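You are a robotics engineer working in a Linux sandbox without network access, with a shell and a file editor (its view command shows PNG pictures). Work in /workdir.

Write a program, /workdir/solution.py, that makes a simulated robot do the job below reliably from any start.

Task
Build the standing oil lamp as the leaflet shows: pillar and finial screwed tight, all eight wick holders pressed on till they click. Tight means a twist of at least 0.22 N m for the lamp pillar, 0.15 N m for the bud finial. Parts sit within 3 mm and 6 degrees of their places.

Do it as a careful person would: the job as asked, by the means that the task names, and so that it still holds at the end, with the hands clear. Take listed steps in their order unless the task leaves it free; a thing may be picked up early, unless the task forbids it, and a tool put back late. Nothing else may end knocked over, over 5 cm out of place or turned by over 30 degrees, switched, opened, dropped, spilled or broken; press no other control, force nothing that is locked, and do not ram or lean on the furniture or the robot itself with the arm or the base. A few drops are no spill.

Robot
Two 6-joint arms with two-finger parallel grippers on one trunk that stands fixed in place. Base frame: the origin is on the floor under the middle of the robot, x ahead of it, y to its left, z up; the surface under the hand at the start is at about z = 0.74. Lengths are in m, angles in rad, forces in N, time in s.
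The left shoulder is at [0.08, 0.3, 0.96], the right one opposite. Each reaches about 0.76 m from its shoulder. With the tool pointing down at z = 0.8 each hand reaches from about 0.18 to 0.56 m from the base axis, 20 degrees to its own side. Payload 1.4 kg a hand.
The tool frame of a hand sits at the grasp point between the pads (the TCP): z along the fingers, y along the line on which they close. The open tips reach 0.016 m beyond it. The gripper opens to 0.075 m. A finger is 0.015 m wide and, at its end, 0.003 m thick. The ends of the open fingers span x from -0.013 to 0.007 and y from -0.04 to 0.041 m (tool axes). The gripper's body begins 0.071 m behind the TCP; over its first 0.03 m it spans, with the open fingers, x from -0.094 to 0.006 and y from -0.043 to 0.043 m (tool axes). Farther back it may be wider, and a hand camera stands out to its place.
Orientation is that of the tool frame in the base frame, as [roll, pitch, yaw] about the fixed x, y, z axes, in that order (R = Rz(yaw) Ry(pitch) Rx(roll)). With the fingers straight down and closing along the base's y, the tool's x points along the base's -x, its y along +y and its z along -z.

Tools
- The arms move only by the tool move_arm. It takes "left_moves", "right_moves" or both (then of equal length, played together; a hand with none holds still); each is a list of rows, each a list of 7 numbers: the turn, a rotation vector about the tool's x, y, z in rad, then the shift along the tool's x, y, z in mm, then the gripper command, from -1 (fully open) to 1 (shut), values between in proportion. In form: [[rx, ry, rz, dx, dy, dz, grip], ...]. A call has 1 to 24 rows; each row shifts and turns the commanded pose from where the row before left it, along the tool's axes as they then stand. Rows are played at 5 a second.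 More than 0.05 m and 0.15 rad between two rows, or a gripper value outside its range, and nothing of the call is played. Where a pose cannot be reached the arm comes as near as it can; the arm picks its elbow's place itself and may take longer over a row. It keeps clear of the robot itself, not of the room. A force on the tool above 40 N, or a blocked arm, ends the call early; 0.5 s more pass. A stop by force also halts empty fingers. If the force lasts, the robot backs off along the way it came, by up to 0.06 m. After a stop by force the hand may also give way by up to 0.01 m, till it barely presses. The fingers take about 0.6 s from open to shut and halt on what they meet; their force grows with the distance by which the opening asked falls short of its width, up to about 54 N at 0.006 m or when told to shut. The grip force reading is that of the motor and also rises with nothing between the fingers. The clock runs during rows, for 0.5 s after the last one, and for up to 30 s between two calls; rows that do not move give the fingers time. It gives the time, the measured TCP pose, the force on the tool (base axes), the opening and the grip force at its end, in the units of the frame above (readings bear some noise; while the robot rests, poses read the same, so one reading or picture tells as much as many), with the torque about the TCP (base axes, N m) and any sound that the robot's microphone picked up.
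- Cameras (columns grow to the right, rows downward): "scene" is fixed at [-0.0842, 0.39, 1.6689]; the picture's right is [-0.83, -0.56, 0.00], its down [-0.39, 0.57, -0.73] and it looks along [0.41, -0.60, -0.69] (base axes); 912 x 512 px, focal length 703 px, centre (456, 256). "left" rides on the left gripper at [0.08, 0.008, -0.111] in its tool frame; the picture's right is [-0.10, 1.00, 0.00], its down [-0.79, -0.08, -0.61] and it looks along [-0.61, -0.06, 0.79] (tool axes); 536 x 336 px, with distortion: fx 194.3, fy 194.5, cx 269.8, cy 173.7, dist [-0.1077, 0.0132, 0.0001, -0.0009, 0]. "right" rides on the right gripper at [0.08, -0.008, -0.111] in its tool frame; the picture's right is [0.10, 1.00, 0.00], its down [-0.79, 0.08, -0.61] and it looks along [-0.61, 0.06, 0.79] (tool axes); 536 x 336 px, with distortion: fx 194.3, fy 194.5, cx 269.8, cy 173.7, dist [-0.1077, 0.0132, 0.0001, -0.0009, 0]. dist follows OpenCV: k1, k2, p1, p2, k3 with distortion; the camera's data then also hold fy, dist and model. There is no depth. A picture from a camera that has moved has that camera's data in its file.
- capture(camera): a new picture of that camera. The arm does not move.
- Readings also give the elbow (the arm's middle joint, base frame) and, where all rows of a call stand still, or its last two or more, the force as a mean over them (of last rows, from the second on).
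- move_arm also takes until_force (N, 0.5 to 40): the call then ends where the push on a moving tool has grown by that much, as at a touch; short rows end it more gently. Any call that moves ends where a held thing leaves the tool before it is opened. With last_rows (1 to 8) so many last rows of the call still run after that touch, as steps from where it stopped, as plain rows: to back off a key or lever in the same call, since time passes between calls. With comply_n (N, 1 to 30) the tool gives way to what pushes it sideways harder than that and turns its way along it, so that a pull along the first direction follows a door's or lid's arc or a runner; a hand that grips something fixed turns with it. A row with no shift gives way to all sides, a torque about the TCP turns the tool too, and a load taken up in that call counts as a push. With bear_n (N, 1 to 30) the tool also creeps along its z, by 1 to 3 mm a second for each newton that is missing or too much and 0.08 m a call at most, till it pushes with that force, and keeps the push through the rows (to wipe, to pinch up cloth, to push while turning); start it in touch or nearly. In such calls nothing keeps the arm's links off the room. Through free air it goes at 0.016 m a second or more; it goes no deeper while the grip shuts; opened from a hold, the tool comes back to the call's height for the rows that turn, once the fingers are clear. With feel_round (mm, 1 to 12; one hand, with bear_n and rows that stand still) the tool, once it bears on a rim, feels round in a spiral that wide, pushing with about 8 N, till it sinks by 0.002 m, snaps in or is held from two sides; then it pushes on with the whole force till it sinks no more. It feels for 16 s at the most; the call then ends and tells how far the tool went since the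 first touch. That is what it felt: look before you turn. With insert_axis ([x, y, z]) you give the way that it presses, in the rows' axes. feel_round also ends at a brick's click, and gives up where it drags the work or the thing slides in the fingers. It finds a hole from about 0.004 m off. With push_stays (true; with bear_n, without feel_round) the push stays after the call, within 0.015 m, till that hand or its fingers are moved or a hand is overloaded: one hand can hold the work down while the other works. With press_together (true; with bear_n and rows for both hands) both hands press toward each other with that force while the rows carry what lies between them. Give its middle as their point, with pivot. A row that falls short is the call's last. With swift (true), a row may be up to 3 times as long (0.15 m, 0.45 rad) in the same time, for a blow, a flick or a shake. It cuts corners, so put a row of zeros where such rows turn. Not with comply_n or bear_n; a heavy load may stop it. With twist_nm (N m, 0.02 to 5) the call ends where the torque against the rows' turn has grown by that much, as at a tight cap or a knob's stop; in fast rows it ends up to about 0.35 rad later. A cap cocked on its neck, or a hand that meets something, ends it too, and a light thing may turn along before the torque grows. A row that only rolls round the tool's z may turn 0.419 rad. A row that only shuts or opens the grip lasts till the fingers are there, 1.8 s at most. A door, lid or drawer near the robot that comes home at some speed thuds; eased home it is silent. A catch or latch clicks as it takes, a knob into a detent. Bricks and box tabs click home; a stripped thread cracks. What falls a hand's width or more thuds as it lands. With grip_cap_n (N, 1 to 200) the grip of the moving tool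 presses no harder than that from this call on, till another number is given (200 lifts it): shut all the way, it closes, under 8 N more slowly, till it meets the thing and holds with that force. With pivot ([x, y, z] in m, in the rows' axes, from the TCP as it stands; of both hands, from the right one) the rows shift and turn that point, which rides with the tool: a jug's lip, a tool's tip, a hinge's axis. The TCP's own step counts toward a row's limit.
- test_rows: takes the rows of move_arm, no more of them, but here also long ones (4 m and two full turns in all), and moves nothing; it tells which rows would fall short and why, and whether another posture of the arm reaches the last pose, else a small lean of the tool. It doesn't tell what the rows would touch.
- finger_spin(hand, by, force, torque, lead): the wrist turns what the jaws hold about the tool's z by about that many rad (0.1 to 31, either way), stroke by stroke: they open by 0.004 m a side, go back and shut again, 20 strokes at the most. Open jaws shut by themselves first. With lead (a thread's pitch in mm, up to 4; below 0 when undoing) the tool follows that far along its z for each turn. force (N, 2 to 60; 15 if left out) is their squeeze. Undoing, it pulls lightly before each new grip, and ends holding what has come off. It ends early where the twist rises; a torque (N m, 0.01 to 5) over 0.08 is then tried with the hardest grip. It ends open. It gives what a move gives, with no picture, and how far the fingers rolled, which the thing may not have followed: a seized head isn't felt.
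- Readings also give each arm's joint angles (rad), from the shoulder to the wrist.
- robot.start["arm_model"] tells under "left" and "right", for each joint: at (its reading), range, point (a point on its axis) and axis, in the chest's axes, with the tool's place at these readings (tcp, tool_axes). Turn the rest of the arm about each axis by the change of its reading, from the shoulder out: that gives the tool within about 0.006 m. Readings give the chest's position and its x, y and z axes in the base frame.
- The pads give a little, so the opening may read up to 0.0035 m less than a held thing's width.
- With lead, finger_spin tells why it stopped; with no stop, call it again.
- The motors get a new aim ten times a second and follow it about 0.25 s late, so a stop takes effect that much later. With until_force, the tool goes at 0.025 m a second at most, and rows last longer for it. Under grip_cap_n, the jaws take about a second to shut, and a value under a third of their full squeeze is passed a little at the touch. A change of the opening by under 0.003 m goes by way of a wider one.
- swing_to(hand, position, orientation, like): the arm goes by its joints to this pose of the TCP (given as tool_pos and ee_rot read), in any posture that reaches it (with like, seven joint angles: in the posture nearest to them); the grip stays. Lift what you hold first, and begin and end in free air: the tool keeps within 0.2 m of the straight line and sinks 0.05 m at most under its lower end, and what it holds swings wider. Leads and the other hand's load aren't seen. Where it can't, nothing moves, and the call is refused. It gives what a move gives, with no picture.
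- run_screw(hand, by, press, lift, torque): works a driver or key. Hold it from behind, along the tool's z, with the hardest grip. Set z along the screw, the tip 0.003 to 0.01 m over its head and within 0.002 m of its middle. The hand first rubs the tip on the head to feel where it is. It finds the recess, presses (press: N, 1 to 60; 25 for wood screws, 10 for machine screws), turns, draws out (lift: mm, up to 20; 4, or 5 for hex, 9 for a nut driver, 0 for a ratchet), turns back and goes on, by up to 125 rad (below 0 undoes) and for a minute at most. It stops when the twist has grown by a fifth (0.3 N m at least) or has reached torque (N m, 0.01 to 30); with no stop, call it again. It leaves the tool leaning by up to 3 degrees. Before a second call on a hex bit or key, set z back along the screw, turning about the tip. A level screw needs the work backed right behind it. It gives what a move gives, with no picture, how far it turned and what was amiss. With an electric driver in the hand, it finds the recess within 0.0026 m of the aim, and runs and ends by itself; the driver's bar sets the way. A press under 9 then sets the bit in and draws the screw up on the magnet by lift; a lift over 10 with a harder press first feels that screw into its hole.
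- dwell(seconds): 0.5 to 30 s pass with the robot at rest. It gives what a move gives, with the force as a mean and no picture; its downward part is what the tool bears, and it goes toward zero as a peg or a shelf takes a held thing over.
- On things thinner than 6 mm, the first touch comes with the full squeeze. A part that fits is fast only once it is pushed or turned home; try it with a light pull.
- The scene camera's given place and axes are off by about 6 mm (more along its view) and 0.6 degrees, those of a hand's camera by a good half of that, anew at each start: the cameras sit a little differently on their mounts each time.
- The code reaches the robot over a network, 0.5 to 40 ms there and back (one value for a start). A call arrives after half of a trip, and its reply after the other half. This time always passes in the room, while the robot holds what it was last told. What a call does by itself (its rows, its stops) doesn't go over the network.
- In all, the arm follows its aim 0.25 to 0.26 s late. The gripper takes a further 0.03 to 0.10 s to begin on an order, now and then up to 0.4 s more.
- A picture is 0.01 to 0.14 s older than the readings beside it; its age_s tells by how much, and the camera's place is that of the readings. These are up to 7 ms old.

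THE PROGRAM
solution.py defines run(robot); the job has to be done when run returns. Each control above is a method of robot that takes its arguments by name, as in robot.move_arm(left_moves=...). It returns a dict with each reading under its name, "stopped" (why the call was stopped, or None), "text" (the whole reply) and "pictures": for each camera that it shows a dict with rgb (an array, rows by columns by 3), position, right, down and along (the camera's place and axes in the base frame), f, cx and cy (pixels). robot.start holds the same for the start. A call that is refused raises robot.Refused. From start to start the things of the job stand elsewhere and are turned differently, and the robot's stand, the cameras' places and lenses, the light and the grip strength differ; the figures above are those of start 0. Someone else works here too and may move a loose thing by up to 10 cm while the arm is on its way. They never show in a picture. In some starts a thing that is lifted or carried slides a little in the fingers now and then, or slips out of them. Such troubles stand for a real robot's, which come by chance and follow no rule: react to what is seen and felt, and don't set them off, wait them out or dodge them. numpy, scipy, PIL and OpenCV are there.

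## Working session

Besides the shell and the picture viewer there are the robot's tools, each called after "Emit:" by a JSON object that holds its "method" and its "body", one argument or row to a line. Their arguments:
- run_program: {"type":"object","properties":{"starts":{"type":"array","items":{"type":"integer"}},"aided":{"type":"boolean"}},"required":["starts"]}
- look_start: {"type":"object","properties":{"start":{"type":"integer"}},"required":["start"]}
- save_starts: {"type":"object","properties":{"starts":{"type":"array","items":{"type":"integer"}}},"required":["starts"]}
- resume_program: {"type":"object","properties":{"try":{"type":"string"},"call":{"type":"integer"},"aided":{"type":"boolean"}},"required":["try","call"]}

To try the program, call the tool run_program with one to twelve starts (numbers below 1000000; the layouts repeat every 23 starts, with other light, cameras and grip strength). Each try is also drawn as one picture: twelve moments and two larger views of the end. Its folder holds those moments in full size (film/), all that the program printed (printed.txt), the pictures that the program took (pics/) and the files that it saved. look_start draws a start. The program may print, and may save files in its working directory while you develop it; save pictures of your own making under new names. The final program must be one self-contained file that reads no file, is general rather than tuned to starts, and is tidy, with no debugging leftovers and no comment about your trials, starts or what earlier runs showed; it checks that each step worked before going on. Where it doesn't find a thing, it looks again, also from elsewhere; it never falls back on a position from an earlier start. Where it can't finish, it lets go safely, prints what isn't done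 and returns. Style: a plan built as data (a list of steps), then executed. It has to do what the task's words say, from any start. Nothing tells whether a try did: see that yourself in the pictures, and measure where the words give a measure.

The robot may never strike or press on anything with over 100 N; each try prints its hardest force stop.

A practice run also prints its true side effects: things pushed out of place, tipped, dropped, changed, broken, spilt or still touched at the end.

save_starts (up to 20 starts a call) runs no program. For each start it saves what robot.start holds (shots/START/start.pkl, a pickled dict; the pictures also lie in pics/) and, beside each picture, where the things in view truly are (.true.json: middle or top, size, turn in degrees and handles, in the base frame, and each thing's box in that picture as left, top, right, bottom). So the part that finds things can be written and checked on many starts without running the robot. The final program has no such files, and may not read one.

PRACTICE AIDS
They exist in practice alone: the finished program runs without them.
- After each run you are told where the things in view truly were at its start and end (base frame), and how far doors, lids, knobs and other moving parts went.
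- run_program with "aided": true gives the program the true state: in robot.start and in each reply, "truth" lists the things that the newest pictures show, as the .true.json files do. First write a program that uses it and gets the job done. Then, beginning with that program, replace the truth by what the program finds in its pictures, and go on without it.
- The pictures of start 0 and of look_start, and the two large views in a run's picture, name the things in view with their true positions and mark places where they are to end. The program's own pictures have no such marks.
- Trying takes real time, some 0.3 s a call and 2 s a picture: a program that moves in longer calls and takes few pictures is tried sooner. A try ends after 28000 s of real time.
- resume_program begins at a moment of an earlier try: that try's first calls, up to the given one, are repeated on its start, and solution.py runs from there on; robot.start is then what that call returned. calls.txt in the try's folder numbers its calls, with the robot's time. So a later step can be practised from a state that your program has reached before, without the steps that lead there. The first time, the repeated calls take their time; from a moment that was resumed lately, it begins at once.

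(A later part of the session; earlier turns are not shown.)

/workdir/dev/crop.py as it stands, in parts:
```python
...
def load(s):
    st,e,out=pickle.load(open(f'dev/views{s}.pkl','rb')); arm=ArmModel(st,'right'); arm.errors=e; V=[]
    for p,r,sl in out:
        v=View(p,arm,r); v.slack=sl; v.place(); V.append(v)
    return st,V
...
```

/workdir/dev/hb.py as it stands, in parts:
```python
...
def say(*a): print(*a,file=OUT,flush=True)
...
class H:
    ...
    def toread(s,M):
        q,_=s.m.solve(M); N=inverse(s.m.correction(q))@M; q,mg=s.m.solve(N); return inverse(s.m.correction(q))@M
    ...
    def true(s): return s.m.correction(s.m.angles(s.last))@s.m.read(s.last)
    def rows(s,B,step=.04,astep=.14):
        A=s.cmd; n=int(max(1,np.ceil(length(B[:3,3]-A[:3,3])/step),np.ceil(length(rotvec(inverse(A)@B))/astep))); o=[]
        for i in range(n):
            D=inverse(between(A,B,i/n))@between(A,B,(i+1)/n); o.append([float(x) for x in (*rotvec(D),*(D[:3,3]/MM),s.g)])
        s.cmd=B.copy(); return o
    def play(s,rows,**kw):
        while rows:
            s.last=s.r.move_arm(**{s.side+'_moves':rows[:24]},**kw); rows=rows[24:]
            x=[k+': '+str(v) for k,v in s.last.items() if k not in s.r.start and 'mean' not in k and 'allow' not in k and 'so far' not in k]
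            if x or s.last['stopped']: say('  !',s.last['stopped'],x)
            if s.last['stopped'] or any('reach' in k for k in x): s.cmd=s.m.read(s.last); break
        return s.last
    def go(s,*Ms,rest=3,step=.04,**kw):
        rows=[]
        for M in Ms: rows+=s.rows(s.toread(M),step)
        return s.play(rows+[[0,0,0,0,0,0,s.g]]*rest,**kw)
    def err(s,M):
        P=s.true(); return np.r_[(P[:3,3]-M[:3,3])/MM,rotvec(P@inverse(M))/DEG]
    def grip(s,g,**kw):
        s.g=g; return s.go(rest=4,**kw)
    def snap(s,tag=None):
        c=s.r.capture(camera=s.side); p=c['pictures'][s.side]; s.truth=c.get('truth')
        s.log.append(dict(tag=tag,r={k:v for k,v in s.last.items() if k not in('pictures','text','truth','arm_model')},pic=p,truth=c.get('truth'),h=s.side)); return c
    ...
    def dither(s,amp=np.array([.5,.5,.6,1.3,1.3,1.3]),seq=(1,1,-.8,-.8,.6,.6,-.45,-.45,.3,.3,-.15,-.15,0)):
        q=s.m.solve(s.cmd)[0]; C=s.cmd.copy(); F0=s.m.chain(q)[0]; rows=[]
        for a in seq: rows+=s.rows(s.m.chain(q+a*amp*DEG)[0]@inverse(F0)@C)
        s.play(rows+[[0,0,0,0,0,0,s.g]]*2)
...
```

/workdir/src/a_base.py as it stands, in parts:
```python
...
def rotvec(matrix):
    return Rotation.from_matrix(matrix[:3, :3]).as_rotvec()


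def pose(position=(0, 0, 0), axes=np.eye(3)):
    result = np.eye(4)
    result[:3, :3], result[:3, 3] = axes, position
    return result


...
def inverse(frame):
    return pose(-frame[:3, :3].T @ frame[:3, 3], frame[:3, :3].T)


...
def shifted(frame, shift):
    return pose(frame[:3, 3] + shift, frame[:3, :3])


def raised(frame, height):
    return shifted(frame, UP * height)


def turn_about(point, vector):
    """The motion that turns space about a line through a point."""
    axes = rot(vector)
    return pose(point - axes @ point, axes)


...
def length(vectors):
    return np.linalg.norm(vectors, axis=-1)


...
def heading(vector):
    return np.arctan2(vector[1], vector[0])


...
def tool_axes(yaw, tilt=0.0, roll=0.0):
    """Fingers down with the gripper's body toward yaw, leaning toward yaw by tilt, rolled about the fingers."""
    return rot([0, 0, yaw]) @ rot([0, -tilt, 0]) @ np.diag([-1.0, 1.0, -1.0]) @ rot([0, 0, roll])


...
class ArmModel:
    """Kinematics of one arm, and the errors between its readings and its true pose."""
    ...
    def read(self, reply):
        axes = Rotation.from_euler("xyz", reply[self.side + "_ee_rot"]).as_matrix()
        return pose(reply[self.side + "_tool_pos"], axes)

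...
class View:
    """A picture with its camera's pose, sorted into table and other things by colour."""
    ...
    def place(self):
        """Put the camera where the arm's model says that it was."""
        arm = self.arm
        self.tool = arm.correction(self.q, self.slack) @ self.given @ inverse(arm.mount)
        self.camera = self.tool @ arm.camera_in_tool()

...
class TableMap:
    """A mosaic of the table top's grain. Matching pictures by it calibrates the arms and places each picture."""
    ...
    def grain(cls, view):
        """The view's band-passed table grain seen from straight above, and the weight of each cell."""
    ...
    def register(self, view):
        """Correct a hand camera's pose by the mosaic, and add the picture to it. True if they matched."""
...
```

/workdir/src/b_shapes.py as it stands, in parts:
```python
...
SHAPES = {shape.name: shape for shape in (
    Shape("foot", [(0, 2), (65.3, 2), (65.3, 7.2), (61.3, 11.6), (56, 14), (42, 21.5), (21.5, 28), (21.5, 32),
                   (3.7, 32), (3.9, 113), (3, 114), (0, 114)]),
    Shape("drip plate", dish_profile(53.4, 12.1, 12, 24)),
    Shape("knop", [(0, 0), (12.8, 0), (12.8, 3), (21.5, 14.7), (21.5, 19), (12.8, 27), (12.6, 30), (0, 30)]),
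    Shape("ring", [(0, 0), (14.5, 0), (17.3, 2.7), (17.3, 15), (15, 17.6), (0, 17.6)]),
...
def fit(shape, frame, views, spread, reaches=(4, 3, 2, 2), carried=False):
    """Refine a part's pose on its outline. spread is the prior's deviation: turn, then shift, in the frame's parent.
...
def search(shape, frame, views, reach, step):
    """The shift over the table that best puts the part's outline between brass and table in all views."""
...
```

```bash
cd /workdir; cat > dev/xp.py <<'EOF'
import sys; sys.path.insert(0,'/workdir/dev')
from hb import *
import os
def table_for(st):
    f=f'/workdir/dev/map{st}.pkl'
    if os.path.exists(f): return pickle.load(open(f,'rb'))
    s,e,out=pickle.load(open(f'/workdir/dev/views{st}.pkl','rb')); arm=ArmModel(s,'right'); arm.errors=e; T=TableMap()
    for p,r,sl in out[:40]:
        v=View(p,arm,r); v.slack=sl; v.place(); T.add(T.grain(v))
    pickle.dump((e,T),open(f,'wb')); return e,T
class X(H):
    def __init__(s,robot,st=0):
        e,s.T=table_for(st); s0=pickle.load(open(f'/workdir/dev/views{st}.pkl','rb'))[0]
        H.__init__(s,robot,'right'); s.m=ArmModel(s0,'right'); s.m.errors=e; s.t0=s0['truth']; s.n=0
        s.g=-1
    def bearing(s,p): return heading(p-s.m.base)
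    def view(s,tag=None):
        s.snap(tag); v=View(s.log[-1]['pic'],s.m,s.last); s.T.register(v); return v
    def at(s,name,k=0):
        t=[t for t in s.t0 if name in t['name']][k]; return np.r_[t['centre'][:2],t['foot_top_z'][0]],t['yaw']*DEG
    def travel(s,M,z=None,**kw):
        A=s.true(); z=z or max(A[2,3],M[2,3])
        return s.go(raised(A,z-A[2,3]),raised(M,z-M[2,3]),M,**kw)
    def locate(s,shape,p,yaw=0,up=.05,tilt=10,z=.92,spread=None,yaws=(-45,0,45)):
        V=[]; sh=SHAPES[shape]
        for i,dy in enumerate(yaws):
            M=pose(p+UP*(sh.height+up),tool_axes(s.bearing(p)+dy*DEG,tilt*DEG))
            s.travel(M,z if i==0 else None); V.append(s.view(shape))
        F=pose(p,rot([0,0,yaw]))
        if p[2]<.745: F,_=search(sh,F,V,.012,.001)
        F,sc=fit(sh,F,V,spread if spread is not None else np.r_[1e-4,1e-4,.2 if sh.beaks else 0,.005,.005,.0003])
        say('locate',shape,F[:3,3]/MM,'d',(F[:3,3]-p)/MM,'rv',rotvec(F)/DEG,'share %.2f'%sc,[v.matches for v in V]); return F
    def settle(s,M,tol=.4,n=5,dith=True):
        s.go(M)
        if dith: s.dither()
        for i in range(n):
            e=s.err(M)
            if length(e[:3])<tol and length(e[3:])<.4: break
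            P=s.true(); C=pose(s.cmd[:3,3]+(M[:3,3]-P[:3,3]),M[:3,:3]@P[:3,:3].T@s.cmd[:3,:3])
            s.play(s.rows(C)+[[0,0,0,0,0,0,s.g]]*3)
        say('  settle',i,s.err(M))
    def nudge(s,d,n=1,rest=2,**kw):
        # true-frame shift of the command
        P=s.true(); C=s.toread(shifted(P,d))@inverse(s.toread(P))@s.cmd
        return s.play(s.rows(C,step=max(length(d),1e-6)/n*1.02)+[[0,0,0,0,0,0,s.g]]*rest,**kw)
    def gap(s,w,**kw): s.grip(float(np.clip(1-w/.0375,-1,1)),**kw)
    def pick(s,shape,F,h,tilt,width,dy=0,z=.92,**kw):
        M=pose(F[:3,3]+UP*h,tool_axes(s.bearing(F[:3,3])+dy*DEG,tilt*DEG))
        s.g=float(np.clip(1-(width+.014)/.0375,-1,1)); s.travel(raised(M,SHAPES[shape].height-h+.03),z); s.settle(M)
        before=s.true(); s.grip(1,**kw); s.go(rest=2)
        say('pick',shape,'gap',s.last['right_finger_gap'],'force',s.last['right_grip_force'],'err',s.err(M))
        G=inverse(s.true())@F; s.nudge(UP*.03,3); v=s.view('held')
        G2,sc=fit(SHAPES[shape],G,[v],np.r_[.02,.02,.02,.001,.002,.001],carried=True)
        say('  held',G[:3,3]/MM,'->',G2[:3,3]/MM,'rot',rotvec(G2@inverse(G))/DEG,'share %.2f'%sc,'F',s.F()[0]); return G2
    def state(s,G,ref): 
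        P=s.true()@G; return 'part %s tilt %s F %s T %s'%((P[:3,3]-ref)/MM,P[:2,2]/DEG,*s.F())
    def save(s): pickle.dump(s.log,open('log.pkl','wb'))
EOF
cat > solution.py <<'EOF'
import sys; sys.path.insert(0,'/workdir/dev')
from xp import *
def run(robot):
    h=X(robot)
    try:
        say(h.m.limits/DEG)
        foot=h.locate('foot',h.at('foot')[0],up=.03); f=foot[:3,3]
        for shape,name,hh,w,seat in (('drip plate','drip',.022,.024,.032),('knop','knop',.017,.043,.056),('ring','ribbed',.016,.035,.086)):
            F=h.locate(shape,h.at(name)[0]); G=h.pick(shape,F,hh,20,w)
            def tool(p):
                R=tool_axes(h.bearing(f),20*DEG); a=(R@G[:3,:3])[:,2]; R=rot(np.cross(a,UP))@R
                return pose(p-R@G[:3,3],R)
            tip=f+UP*.114
            h.travel(tool(tip+UP*.02),.93)
            offs=[(0,0),(1.2,0),(-1.2,0),(0,1.2),(0,-1.2),(2,0),(-2,0),(0,2),(0,-2),(3,0),(0,3)] if name!='ribbed' else [(2,0),(0,2),(3,0),(0,3)]
            for o in offs:
                h.settle(tool(tip+np.r_[o,4]*MM))
                say(o,'before',h.state(G,tip)); 
                if o==(0,0): h.view('hover')
                h.nudge(-UP*.012,6); say(o,'  after',h.state(G,tip))
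                h.nudge(UP*.016,4)
            h.settle(tool(tip+np.r_[0,0,3]*MM))
            for k in range(int((.117-seat)/.01)+1):
                h.nudge(-UP*.01,3); say('down',h.state(G,f+UP*seat))
            h.gap(w+.014); h.nudge(UP*.09,5); h.view('placed'); say([t for t in h.truth if name in t['name'] or 'foot' in t['name']])
    finally: h.save()
EOF
python -c "
import sys; sys.path.insert(0,'dev')
import os; os.chdir('/tmp')
from xp import *
table_for(0); table_for(8)"
```

```text
Traceback (most recent call last):
  File "<string>", line 4, in <module>
    from xp import *
ModuleNotFoundError: No module named 'xp'
```

Emit:
{"method": "run_program", "body": {
  "starts": [0],
  "aided": true
}}

```text
start 0: the program ran to its end; ended at 569 s after 332 calls; force stops 1, the hardest at 40 N; side effects: none; picture: runs/008_start0/film.png
truly, at the start (base frame, m): oil lamp foot middle [0.44, -0.35, 0.797], turned -81.0 degrees; drip plate middle [0.45, -0.505, 0.752], turned -90.0 degrees; pot-shaped knop middle [0.313, -0.215, 0.755], turned 178.0 degrees; ribbed ring middle [0.422, -0.014, 0.749], turned -72.0 degrees; five-beaked oil dish middle [0.428, -0.17, 0.752], turned -90.0 degrees; lamp baluster middle [0.548, -0.113, 0.756], turned -40.0 degrees; three-beaked oil dish middle [0.45, -0.67, 0.751], turned 86.0 degrees; lamp pillar middle [0.331, -0.573, 0.804], turned -10.0 degrees; bud finial middle [0.31, -0.681, 0.764], turned 163.0 degrees; wick holder middle [0.219, -0.263, 0.755], turned -85.0 degrees; wick holder middle [0.218, -0.563, 0.755], turned 172.0 degrees; wick holder middle [0.228, -0.158, 0.755], turned 114.0 degrees; wick holder middle [0.278, -0.638, 0.755], turned 111.0 degrees; wick holder middle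 [0.523, -0.165, 0.755], turned -111.0 degrees; wick holder middle [0.264, -0.117, 0.755], turned -75.0 degrees; wick holder middle [0.311, -0.167, 0.755], turned -170.0 degrees
truly, at the end (base frame, m): oil lamp foot middle [0.44, -0.35, 0.797], turned -81.0 degrees; drip plate middle [0.44, -0.35, 0.784], turned -69.0 degrees; pot-shaped knop middle [0.439, -0.35, 0.811], turned 153.0 degrees; ribbed ring middle [0.439, -0.351, 0.835], turned -117.0 degrees; five-beaked oil dish middle [0.428, -0.17, 0.752], turned -90.0 degrees; lamp baluster middle [0.548, -0.113, 0.756], turned -40.0 degrees; three-beaked oil dish middle [0.45, -0.67, 0.751], turned 86.0 degrees; lamp pillar middle [0.331, -0.573, 0.804], turned -10.0 degrees; bud finial middle [0.31, -0.681, 0.764], turned 163.0 degrees; wick holder middle [0.219, -0.263, 0.755], turned -85.0 degrees; wick holder middle [0.218, -0.563, 0.755], turned 172.0 degrees; wick holder middle [0.228, -0.158, 0.755], turned 114.0 degrees; wick holder middle [0.278, -0.638, 0.755], turned 111.0 degrees; wick holder middle [0.523, -0.165, 0.755], turned -111.0 degrees; wick holder middle [0.264, -0.117, 0.755], turned -75.0 degrees; wick holder middle [0.311, -0.167, 0.755], turned -170.0 degrees
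```

```bash
cd /workdir; cat runs/008_start0/out.txt
```

```text
[[-148.  173.]
 [ -88.  118.]
 [   2.  175.]
 [ -88.   88.]
 [   2.  178.]
 [-118.  118.]]
locate foot [ 441.39 -351.14  740.9 ] d [ 1.39 -1.14  0.9 ] rv [-0. -0. -0.] share 0.98 [65, 97, 75]
locate drip plate [ 453.91 -506.19  739.37] d [ 3.91 -1.19 -0.63] rv [0. 0. 0.] share 0.59 [65, 63, 59]
  settle 2 [-0.26  0.09  0.01  0.07  0.05 -0.12]
pick drip plate gap 0.0243 force 53.3 err [-0.31 -1.22 -0.09 -0.    0.29 -0.07]
  held [ 7.67  1.27 20.52] -> [ 8.33  0.52 18.73] rot [-0.3   0.55  0.12] share 0.88 F [-0.3  0.4 -5.6]
  settle 4 [-0.03  0.11 -0.33 -0.04 -0.01  0.07]
(0, 0) before part [-0.03  0.1   3.67] tilt [-0.01  0.04] F [ 0.6  0.1 -3.6] T [-0.03  0.08 -0.02]
(0, 0)   after part [ 0.35  1.05 -4.29] tilt [-0.47  0.13] F [-0.3 -0.5 -2.2] T [-0.09  0.04  0.01]
  settle 3 [-0.21  0.12 -0.24  0.1   0.08 -0.12]
(1.2, 0) before part [0.96 0.15 3.76] tilt [ 0.08 -0.1 ] F [ 0.5  0.5 -4.9] T [ 0.01  0.   -0.02]
(1.2, 0)   after part [ 1.14 -0.48 -5.77] tilt [-0.02  0.04] F [-1.4 -0.2 -2.4] T [-0.01  0.06 -0.05]
  settle 4 [ 2.54 -0.45  0.68 -0.03 -0.53  0.11]
(-1.2, 0) before part [ 1.53 -0.47  4.67] tilt [-0.53  0.03] F [-2.  -0.7 -4.5] T [-0.01 -0.01  0.  ]
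(-1.2, 0)   after part [-0.36  0.13 -3.65] tilt [-0.13  0.07] F [-0.1 -1.1 -1.8] T [-0.05  0.07  0.  ]
  settle 4 [ 0.41  1.11 -0.86 -0.07 -0.24  0.19]
(0, 1.2) before part [0.49 2.28 3.14] tilt [-0.24  0.07] F [ 2.3 -1.5 -3.1] T [ 0.04  0.05 -0.02]
(0, 1.2)   after part [ 0.46  0.86 -7.07] tilt [-0.46  0.41] F [ 0.1 -0.3 -2.3] T [ 0.    0.02 -0.02]
  settle 4 [ 0.53 -0.98  0.01 -0.06 -0.07  0.02]
(0, -1.2) before part [ 0.55 -2.2   4.01] tilt [-0.07  0.06] F [ 1.3  0.4 -1.8] T [ 0.03  0.03 -0.03]
(0, -1.2)   after part [ 0.08 -2.03 -6.83] tilt [-0.22 -0.06] F [ 0.   0.4 -1.8] T [ 0.01  0.04 -0.01]
  settle 4 [-0.53  0.41 -1.7  -0.06 -0.13 -0.04]
(2, 0) before part [1.52 0.39 2.29] tilt [-0.13  0.06] F [ 2.7 -1.2 -3.6] T [-0.03  0.05  0.06]
(2, 0)   after part [ 1.09 -0.01 -7.03] tilt [-0.28  0.19] F [-0.8 -0.7 -1. ] T [0.03 0.05 0.  ]
  settle 4 [ 0.16 -0.46 -0.68 -0.05 -0.07 -0.1 ]
(-2, 0) before part [-1.81 -0.48  3.32] tilt [-0.07  0.05] F [ 4.1 -0.2 -2.7] T [-0.01  0.05 -0.01]
(-2, 0)   after part [-0.34 -0.66 -5.76] tilt [-0.59  0.05] F [-0.5 -0.7 -2.5] T [ 0.    0.02 -0.03]
  settle 4 [-1.52 -0.31 -1.07  0.04  0.32 -0.04]
(0, 2) before part [-1.64  1.71  2.94] tilt [ 0.32 -0.04] F [ 1.9  0.4 -3.6] T [-0.01  0.06 -0.03]
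(0, 2)   after part [ 0.01  1.25 -6.16] tilt [0.02 0.23] F [ 0.  -0.2 -1.4] T [-0.02  0.01  0.01]
  settle 4 [ 0.66 -0.43  0.26  0.06 -0.03 -0.  ]
(0, -2) before part [ 0.68 -2.41  4.26] tilt [-0.03 -0.06] F [-3.4  0.8 -3.8] T [ 0.01 -0.02 -0.01]
(0, -2)   after part [-0.2  -1.54 -7.55] tilt [ 0.34 -0.2 ] F [ 0.  -0.6 -0.8] T [-0.01  0.03  0.01]
  settle 4 [ 0.48 -0.08 -0.19 -0.05 -0.07 -0.04]
(3, 0) before part [ 3.51 -0.09  3.81] tilt [-0.07  0.05] F [ 0.   0.1 -4.1] T [0.01 0.04 0.  ]
(3, 0)   after part [ 1.27  0.3  -2.5 ] tilt [0.1  0.02] F [-2.2  0.4  4.6] T [0.01 0.03 0.02]
  settle 4 [-0.12  0.33  0.08 -0.02 -0.02  0.08]
(0, 3) before part [-0.11  3.32  4.08] tilt [-0.02  0.02] F [ 0.6  0.  -2.7] T [-0.03  0.03 -0.01]
(0, 3)   after part [-0.77  2.55 -0.79] tilt [-0.03 -0.09] F [-0.4  0.  12.1] T [-0.12  0.11 -0.06]
  settle 4 [-0.21  0.14 -0.03  0.1   0.08 -0.17]
down part [ 0.84 -0.22 75.95] tilt [-0.09 -0.07] F [ 1.5  0.  -1.9] T [0.01 0.02 0.01]
down part [ 0.96  0.59 67.19] tilt [-0.09 -0.06] F [-0.1  0.4 -0.7] T [0.06 0.04 0.01]
down part [ 0.94  0.07 57.65] tilt [-0.21 -0.04] F [ 0.4 -0.5 -1.1] T [0.03 0.07 0.02]
down part [ 1.18  0.63 47.  ] tilt [-0.21 -0.05] F [-1.1  0.5 -1.7] T [0.01 0.03 0.  ]
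down part [ 0.83  0.2  35.77] tilt [-0.22 -0.04] F [ 0.2 -0.3 -1.4] T [0.02 0.05 0.01]
down part [ 1.1  -0.19 26.22] tilt [-0.22 -0.04] F [ 0.1  1.6 -1.4] T [ 0.01  0.02 -0.02]
down part [ 1.2  -0.18 16.87] tilt [-0.34 -0.02] F [ 0.6 -0.3 -1.9] T [-0.02  0.08  0.01]
down part [1.32 0.53 6.72] tilt [-0.21  0.06] F [ 0.4  0.2 -2.3] T [0.01 0.04 0.02]
down part [ 1.45  0.48 -0.66] tilt [-0.1   0.05] F [-4.3 -0.3  7.4] T [0.2  0.13 0.05]
[{'name': 'oil lamp foot', 'centre': [0.44, -0.35, 0.797], 'size': [0.13, 0.13, 0.114], 'yaw': -81.0, 'tilt': 0, 'foot_top_z': [0.74, 0.854]}, {'name': 'drip plate', 'centre': [0.44, -0.35, 0.784], 'size': [0.106, 0.106, 0.024], 'yaw': -69.0, 'tilt': 0, 'foot_top_z': [0.772, 0.796]}]
locate knop [ 315.32 -215.15  740.64] d [ 2.32 -0.15  0.64] rv [ 0. -0. -0.] share 0.88 [127, 108, 59]
  ! stopped in row 5 (right hand): the force on the tool passed its limit at 40 N (the readings are from after the stop); the commanded pose is now the measured one ['stopped in row 5 (right hand): the force on the tool passed its limit at 40 N (the readings are from after the stop); the commanded pose is now the measured one']
  settle 3 [ 0.04 -0.05  0.03 -0.02 -0.19 -0.03]
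pick knop gap 0.0414 force 54.1 err [ 0.29  0.45  0.01 -0.01 -0.18 -0.03]
  held [ 6.25 -0.32 15.83] -> [ 5.73  0.3  16.42] rot [ 0.13  0.05 -0.06] share 0.76 F [ 0.3  0.8 -4.4]
  settle 3 [-0.01  0.23  0.   -0.01  0.15 -0.02]
(0, 0) before part [-0.06  0.23  4.  ] tilt [0.15 0.01] F [-0.1 -0.4 -3.8] T [0.07 0.03 0.06]
(0, 0)   after part [ 1.   -1.55 -4.29] tilt [-0.71  0.08] F [-0.1  0.  -0.5] T [0.01 0.05 0.  ]
  settle 4 [-0.06  0.11  0.19 -0.06 -0.3   0.11]
(1.2, 0) before part [1.23 0.09 4.19] tilt [-0.3   0.06] F [ 1.4 -0.8 -2.2] T [0.04 0.04 0.01]
(1.2, 0)   after part [ 0.06  0.12 -6.17] tilt [-0.19  0.04] F [-2.6  0.6 -2. ] T [0.03 0.02 0.05]
  settle 2 [ 0.12  0.22 -0.08  0.03  0.14 -0.  ]
(-1.2, 0) before part [-1.12  0.23  3.92] tilt [ 0.14 -0.03] F [-1.5 -0.5 -2.1] T [0.02 0.05 0.04]
(-1.2, 0)   after part [-0.34 -0.3  -4.77] tilt [-0.26  0.  ] F [ 0.4  0.2 -0.4] T [-0.01  0.06  0.02]
  settle 3 [ 0.07 -0.15 -0.24 -0.06 -0.13 -0.13]
(0, 1.2) before part [0.11 1.03 3.76] tilt [-0.13  0.06] F [ 2.4 -1.2 -2.8] T [-0.01  0.03 -0.01]
(0, 1.2)   after part [ 0.41  0.64 -3.12] tilt [-0.52  0.14] F [-0.7 -0.5  3. ] T [-0.02  0.09  0.02]
  settle 4 [ 0.17  0.17  0.18 -0.11 -0.18  0.21]
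(0, -1.2) before part [ 0.22 -1.06  4.18] tilt [-0.18  0.11] F [ 3.2 -0.3 -2.4] T [ 0.01  0.03 -0.02]
(0, -1.2)   after part [ 0.49 -1.54 -3.66] tilt [-0.3   0.12] F [-0.1  0.4 -0.7] T [ 0.04  0.06 -0.02]
  settle 4 [ 0.36 -0.    0.46  0.01 -0.26  0.02]
(2, 0) before part [ 2.44 -0.    4.47] tilt [-0.26 -0.01] F [ 3.7 -0.3 -1.4] T [ 0.01 -0.02 -0.02]
(2, 0)   after part [ 0.62 -0.19 -3.5 ] tilt [-0.11  0.12] F [-0.8  0.5  3.1] T [ 0.03  0.04 -0.04]
  settle 4 [-0.16  0.03 -0.05  0.04 -0.15 -0.21]
(-2, 0) before part [-2.12  0.04  3.96] tilt [-0.15 -0.04] F [-0.5 -0.2 -3.9] T [0.03 0.06 0.01]
(-2, 0)   after part [-0.6   0.77 -5.32] tilt [-0.04 -0.06] F [ 0.3 -0.3 -1.2] T [-0.02  0.05 -0.03]
  settle 4 [ 0.5   0.63  0.25 -0.03 -0.01  0.1 ]
(0, 2) before part [0.51 2.63 4.25] tilt [-0.01  0.03] F [ 2.  -0.7 -1.4] T [ 0.02  0.03 -0.03]
(0, 2)   after part [ 0.32  0.58 -6.38] tilt [-0.04  0.48] F [ 0.   0.1 -0.9] T [ 0.    0.08 -0.02]
  settle 4 [ 1.1   0.69 -0.14 -0.04 -0.14  0.4 ]
(0, -2) before part [ 1.14 -1.32  3.86] tilt [-0.14  0.04] F [-2.9  0.2 -2.6] T [0.03 0.02 0.02]
(0, -2)   after part [ 0.34 -0.36 -7.24] tilt [ 0.05 -0.15] F [ 0.4 -0.1 -0.1] T [0.03 0.02 0.06]
  settle 4 [ 0.98  0.21  0.3   0.01 -0.25  0.13]
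(3, 0) before part [4.06 0.22 4.3 ] tilt [-0.25 -0.01] F [ 0.7  0.9 -2.2] T [ 0.01 -0.01 -0.02]
(3, 0)   after part [ 4.66  0.54 -1.7 ] tilt [-0.7   0.07] F [-0.2  0.   9.5] T [-0.02  0.1  -0.05]
  settle 4 [ 0.47 -0.03  0.35 -0.05 -0.13 -0.13]
(0, 3) before part [0.51 2.96 4.35] tilt [-0.13  0.05] F [-0.1 -0.8 -0.6] T [-0.04  0.03 -0.05]
(0, 3)   after part [-0.22  3.21 -1.99] tilt [-0.13  0.05] F [-1.4 -0.5 15.6] T [-0.09 -0.02 -0.04]
  settle 4 [ 0.14 -0.39  0.19  0.01 -0.2   0.02]
down part [ 0.83 -0.6  54.35] tilt [-0.8   0.21] F [ 0.4 -0.1 -0.9] T [ 0.05  0.04 -0.03]
down part [ 0.42 -1.13 44.29] tilt [-0.79  0.27] F [ 0.4  0.4 -0.8] T [ 0.01  0.05 -0.05]
down part [ 0.97 -0.7  34.03] tilt [-0.68  0.25] F [-0.9 -0.3 -1.1] T [ 0.05  0.03 -0.02]
down part [ 0.86 -1.02 24.46] tilt [-0.68  0.25] F [-1.6 -0.1 -0.3] T [ 0.02  0.01 -0.06]
down part [ 1.26 -0.63 14.23] tilt [-0.68  0.26] F [-0.5 -0.3 -1.1] T [ 0.05  0.03 -0.01]
down part [ 0.91 -0.57  3.99] tilt [-0.69  0.25] F [-0.1 -0.8 -0.6] T [-0.01  0.04  0.  ]
down part [-0.09 -0.93 -2.12] tilt [-0.58  0.24] F [-2.9 -0.3 15.8] T [ 0.11 -0.08  0.02]
[{'name': 'oil lamp foot', 'centre': [0.44, -0.35, 0.797], 'size': [0.13, 0.13, 0.114], 'yaw': -81.0, 'tilt': 0, 'foot_top_z': [0.74, 0.854]}, {'name': 'pot-shaped knop', 'centre': [0.439, -0.35, 0.811], 'size': [0.043, 0.043, 0.03], 'yaw': 153.0, 'tilt': 0, 'foot_top_z': [0.796, 0.826]}]
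locate ring [424.7  -14.6  740.32] d [ 2.7  -0.6   0.32] rv [ 0. -0.  0.] share 0.94 [110, 133, 135]
  settle 4 [-2.18 -2.12  0.22 -0.51  0.73  0.04]
pick ring gap 0.0336 force 54.2 err [-2.1  -1.58  0.22 -0.6   0.75  0.25]
  held [ 2.8  -0.06 16.19] -> [ 2.41  0.73 16.85] rot [ 0.42  0.65 -0.12] share 0.97 F [ 0.  -0.1 -2.8]
  settle 4 [ 0.92 -0.74  0.35 -0.06 -0.04  0.21]
(2, 0) before part [ 2.93 -0.74  4.35] tilt [-0.04  0.06] F [-2.1  1.  -1.2] T [-0.01 -0.02  0.  ]
(2, 0)   after part [ 1.95 -0.75 -2.97] tilt [0.12 0.03] F [-0.2 -0.2  5. ] T [ 0.04  0.03 -0.04]
  settle 4 [-1.42 -0.78  0.42 -0.08  0.06 -0.09]
(0, 2) before part [-1.44  1.19  4.42] tilt [0.06 0.08] F [ 1.7  0.3 -0.7] T [ 0.    0.02 -0.05]
(0, 2)   after part [ 0.47  1.11 -3.4 ] tilt [-0.45  0.14] F [-1.  -0.8  2.4] T [ 0.02 -0.01 -0.01]
  settle 4 [-0.63 -0.44 -0.38 -0.02  0.12 -0.02]
(3, 0) before part [ 2.33 -0.45  3.61] tilt [0.12 0.02] F [-0.1  0.1 -1.1] T [-0.01  0.01 -0.03]
(3, 0)   after part [ 1.49  0.07 -5.56] tilt [0.12 0.03] F [-1.8 -0.6  1.6] T [-0.03  0.03 -0.07]
  settle 4 [ 0.17 -0.5  -0.45  0.11 -0.08  0.04]
(0, 3) before part [0.2  2.53 3.56] tilt [-0.08 -0.11] F [ 0.4 -0.1 -1.3] T [0.   0.01 0.  ]
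(0, 3)   after part [ 1.26  1.51 -3.66] tilt [-0.31 -0.06] F [-0.7 -0.9  7.3] T [ 0.    0.06 -0.03]
  settle 4 [ 0.53 -0.94  0.98  0.   -0.29  0.02]
down part [ 0.54 -0.72 24.93] tilt [-0.3 -0. ] F [-0.3  0.7 -0.2] T [0.02 0.06 0.01]
down part [ 0.9  -1.27 15.28] tilt [-0.3   0.01] F [-0.1 -0.1 -0.6] T [0.02 0.03 0.  ]
down part [ 1.51 -0.19  4.51] tilt [-0.18  0.03] F [-0.5 -0.3  1. ] T [0.05 0.02 0.04]
down part [ 0.25 -0.52 -2.07] tilt [-0.06  0.07] F [-1.   0.8 12.6] T [-0.05  0.17 -0.03]
[{'name': 'oil lamp foot', 'centre': [0.44, -0.35, 0.797], 'size': [0.13, 0.13, 0.114], 'yaw': -81.0, 'tilt': 0, 'foot_top_z': [0.74, 0.854]}, {'name': 'ribbed ring', 'centre': [0.439, -0.351, 0.835], 'size': [0.035, 0.035, 0.018], 'yaw': -117.0, 'tilt': 0, 'foot_top_z': [0.826, 0.844]}]
```

View /workdir/runs/008_start0/film.png

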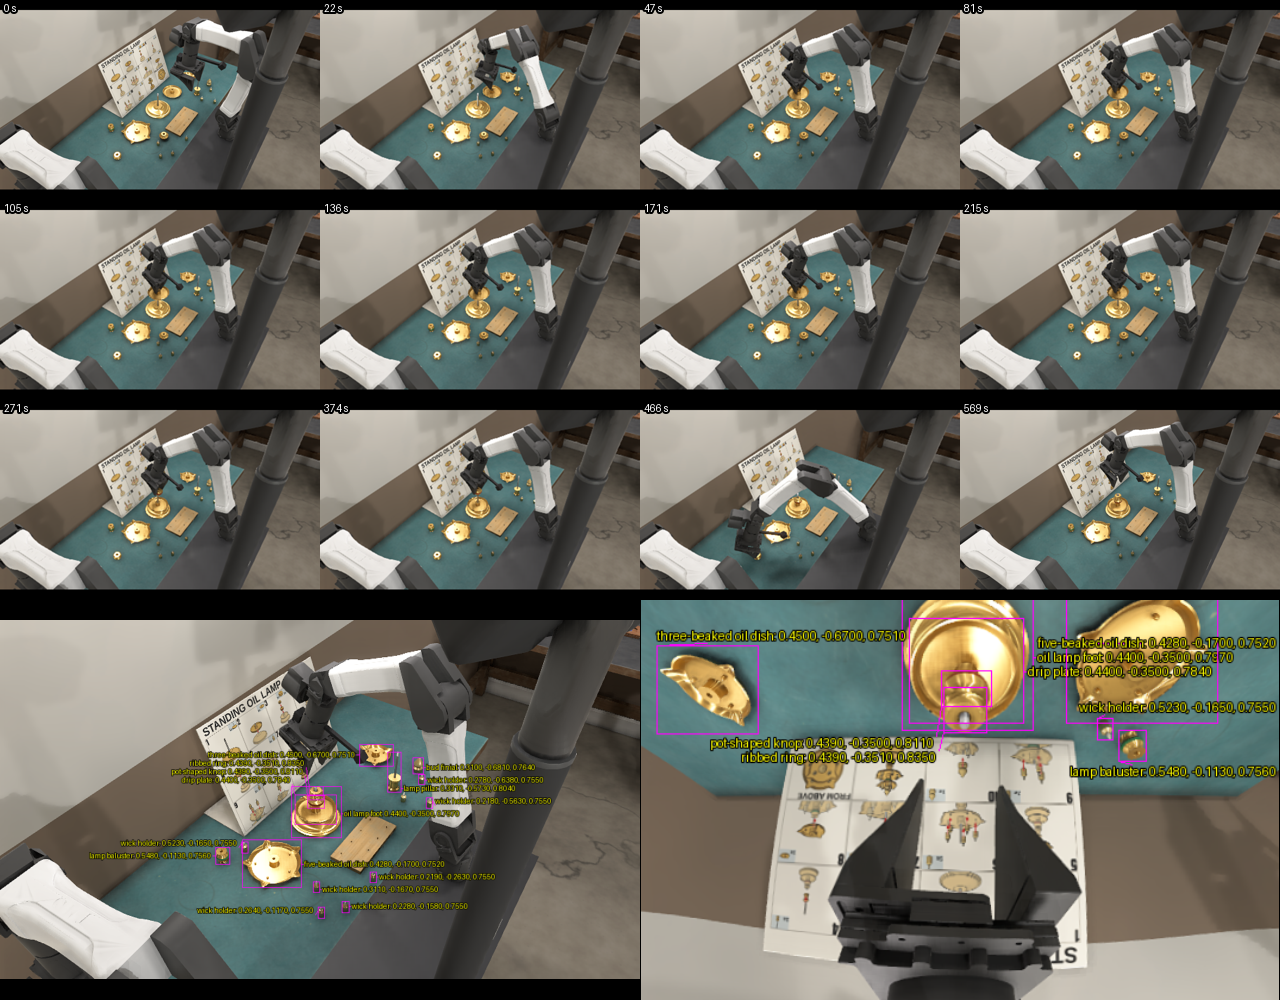

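```bash
cd /workdir; ls runs/008_start0 | head -20; grep -n -i "stop\|force" runs/008_start0/calls.txt | head; sed -n 128,150p runs/008_start0/calls.txt | cut -c1-260; tail -3 runs/008_start0/calls.txt | cut -c1-300
```

```text
calls.txt
film
film.png
log.pkl
out.txt
pics
printed.txt
solution.py
128 222.4 s move_arm
129 224.0 s move_arm
130 225.6 s move_arm
131 227.1 s move_arm
132 228.7 s move_arm
133 230.2 s move_arm
134 231.8 s move_arm
135 233.3 s move_arm
136 234.8 s move_arm
137 236.8 s move_arm
138 236.8 s capture
139 240.0 s move_arm
140 240.0 s capture
141 243.0 s move_arm
142 243.1 s capture
143 246.1 s move_arm
144 246.1 s capture
145 250.0 s move_arm
146 251.4 s move_arm
147 254.9 s move_arm
148 256.3 s move_arm
149 257.6 s move_arm
150 259.0 s move_arm
330 566.8 s move_arm
331 568.8 s move_arm
332 568.8 s capture
```

```bash
cd /workdir; python - <<'EOF'
import re
s=open('dev/xp.py').read()
s=s.replace("H.__init__(s,robot,'right'); s.m=ArmModel(s0,'right'); s.m.errors=e;","s.r=robot; s.side='right'; s.m=ArmModel(s0,'right'); s.m.errors=e; s.last=robot.start; s.cmd=s.m.read(s.last); s.log=[]; s.keys=set(s0);")
s+='''    def tool(s,G,p,yaw,tilt):
        R=tool_axes(yaw,tilt*DEG); a=(R@G[:3,:3])[:,2]; R=rot(np.cross(a,UP))@R
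        return pose(p-R@G[:3,3],R)
    def arc(s,centre,angle,dz=0,step=8,rest=2,**kw):
        P=s.true(); n=int(np.ceil(abs(angle)/step)); C0=s.cmd.copy(); rows=[]; off=inverse(s.toread(P))@C0
        for i in range(1,n+1): rows+=s.rows(s.toread(raised(turn_about(centre,UP*angle*DEG*i/n)@P,dz*i/n))@off,astep=.149)
        return s.play(rows+[[0,0,0,0,0,0,s.g]]*rest,**kw)
'''
open('dev/xp.py','w').write(s)
s=open('dev/hb.py').read()
s=s.replace("k not in s.r.start and","k not in getattr(s,'keys',s.r.start) and")
open('dev/hb.py','w').write(s)
EOF
cat > solution.py <<'EOF'
import sys; sys.path.insert(0,'/workdir/dev')
from xp import *
def run(robot):
    h=X(robot)
    try:
        f=np.array([.4418,-.3511,.7405]); b=h.bearing(f)
        h.go(raised(h.true(),.03))
        F=h.locate('pillar',h.at('pillar')[0],up=.03,z=.94); G=h.pick('pillar',F,.08,20,.01,z=.94)
        tip=f+UP*.114
        h.travel(h.tool(G,tip+UP*.02,b+50*DEG,20),.96)
        h.settle(h.tool(G,tip+UP*.004,b+50*DEG,20)); say('hover',h.state(G,tip)); h.view('hover')
        for i in range(4):
            h.nudge(-UP*.003,2); say('down',h.state(G,tip))
        h.view('on')
        for k in range(26):
            for j in range(2):
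                h.arc(f,-50,-.0001); say(k,'turn',h.state(G,tip),'yaw %.1f'%(heading(-h.true()[:3,0])/DEG))
            z=(h.true()@G)[2,3]
            h.gap(.016); h.view('stroke'); say('   ',[(t['centre'],t['yaw'],t['tilt']) for t in h.truth if 'pillar' in t['name'] or 'foot' in t['name']])
            t=[t for t in h.truth if 'pillar' in t['name']][0]
            if t['tilt']>10: break
            h.arc(f,100); h.settle(h.tool(G,np.r_[f[:2],t['foot_top_z'][0]],b+50*DEG,20),dith=False,n=1,tol=.6); h.grip(1); h.nudge(-UP*.003); say(k,'grip',h.state(G,tip))
        h.gap(.02)
    finally: h.save()
EOF
```

```text
(no output)
```

Emit:
{"method": "resume_program", "body": {
  "try": "008_start0",
  "call": 331,
  "aided": true
}}

```text
start 0: the program ran to its end; ended at 1020 s after 265 calls; force stops 1, the hardest at 40 N; side effects: none; picture: runs/009_start0/film.png
truly, at the start (base frame, m): oil lamp foot middle [0.44, -0.35, 0.797], turned -81.0 degrees; drip plate middle [0.45, -0.505, 0.752], turned -90.0 degrees; pot-shaped knop middle [0.313, -0.215, 0.755], turned 178.0 degrees; ribbed ring middle [0.422, -0.014, 0.749], turned -72.0 degrees; five-beaked oil dish middle [0.428, -0.17, 0.752], turned -90.0 degrees; lamp baluster middle [0.548, -0.113, 0.756], turned -40.0 degrees; three-beaked oil dish middle [0.45, -0.67, 0.751], turned 86.0 degrees; lamp pillar middle [0.331, -0.573, 0.804], turned -10.0 degrees; bud finial middle [0.31, -0.681, 0.764], turned 163.0 degrees; wick holder middle [0.219, -0.263, 0.755], turned -85.0 degrees; wick holder middle [0.218, -0.563, 0.755], turned 172.0 degrees; wick holder middle [0.228, -0.158, 0.755], turned 114.0 degrees; wick holder middle [0.278, -0.638, 0.755], turned 111.0 degrees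; wick holder middle [0.523, -0.165, 0.755], turned -111.0 degrees; wick holder middle [0.264, -0.117, 0.755], turned -75.0 degrees; wick holder middle [0.311, -0.167, 0.755], turned -170.0 degrees
truly, at the end (base frame, m): oil lamp foot middle [0.44, -0.351, 0.797], turned -81.0 degrees; drip plate middle [0.441, -0.35, 0.784], turned -69.0 degrees; pot-shaped knop middle [0.439, -0.35, 0.811], turned 152.0 degrees; ribbed ring middle [0.44, -0.351, 0.835], turned -118.0 degrees; five-beaked oil dish middle [0.428, -0.17, 0.752], turned -90.0 degrees; lamp baluster middle [0.548, -0.113, 0.756], turned -40.0 degrees; three-beaked oil dish middle [0.45, -0.67, 0.751], turned 86.0 degrees; lamp pillar middle [0.44, -0.351, 0.908], turned 84.0 degrees; bud finial middle [0.31, -0.681, 0.764], turned 163.0 degrees; wick holder middle [0.219, -0.263, 0.755], turned -85.0 degrees; wick holder middle [0.218, -0.563, 0.755], turned 172.0 degrees; wick holder middle [0.228, -0.158, 0.755], turned 114.0 degrees; wick holder middle [0.278, -0.638, 0.755], turned 111.0 degrees; wick holder middle [0.523, -0.165, 0.755], turned -111.0 degrees; wick holder middle [0.264, -0.117, 0.755], turned -75.0 degrees; wick holder middle [0.311, -0.167, 0.755], turned -170.0 degrees
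```

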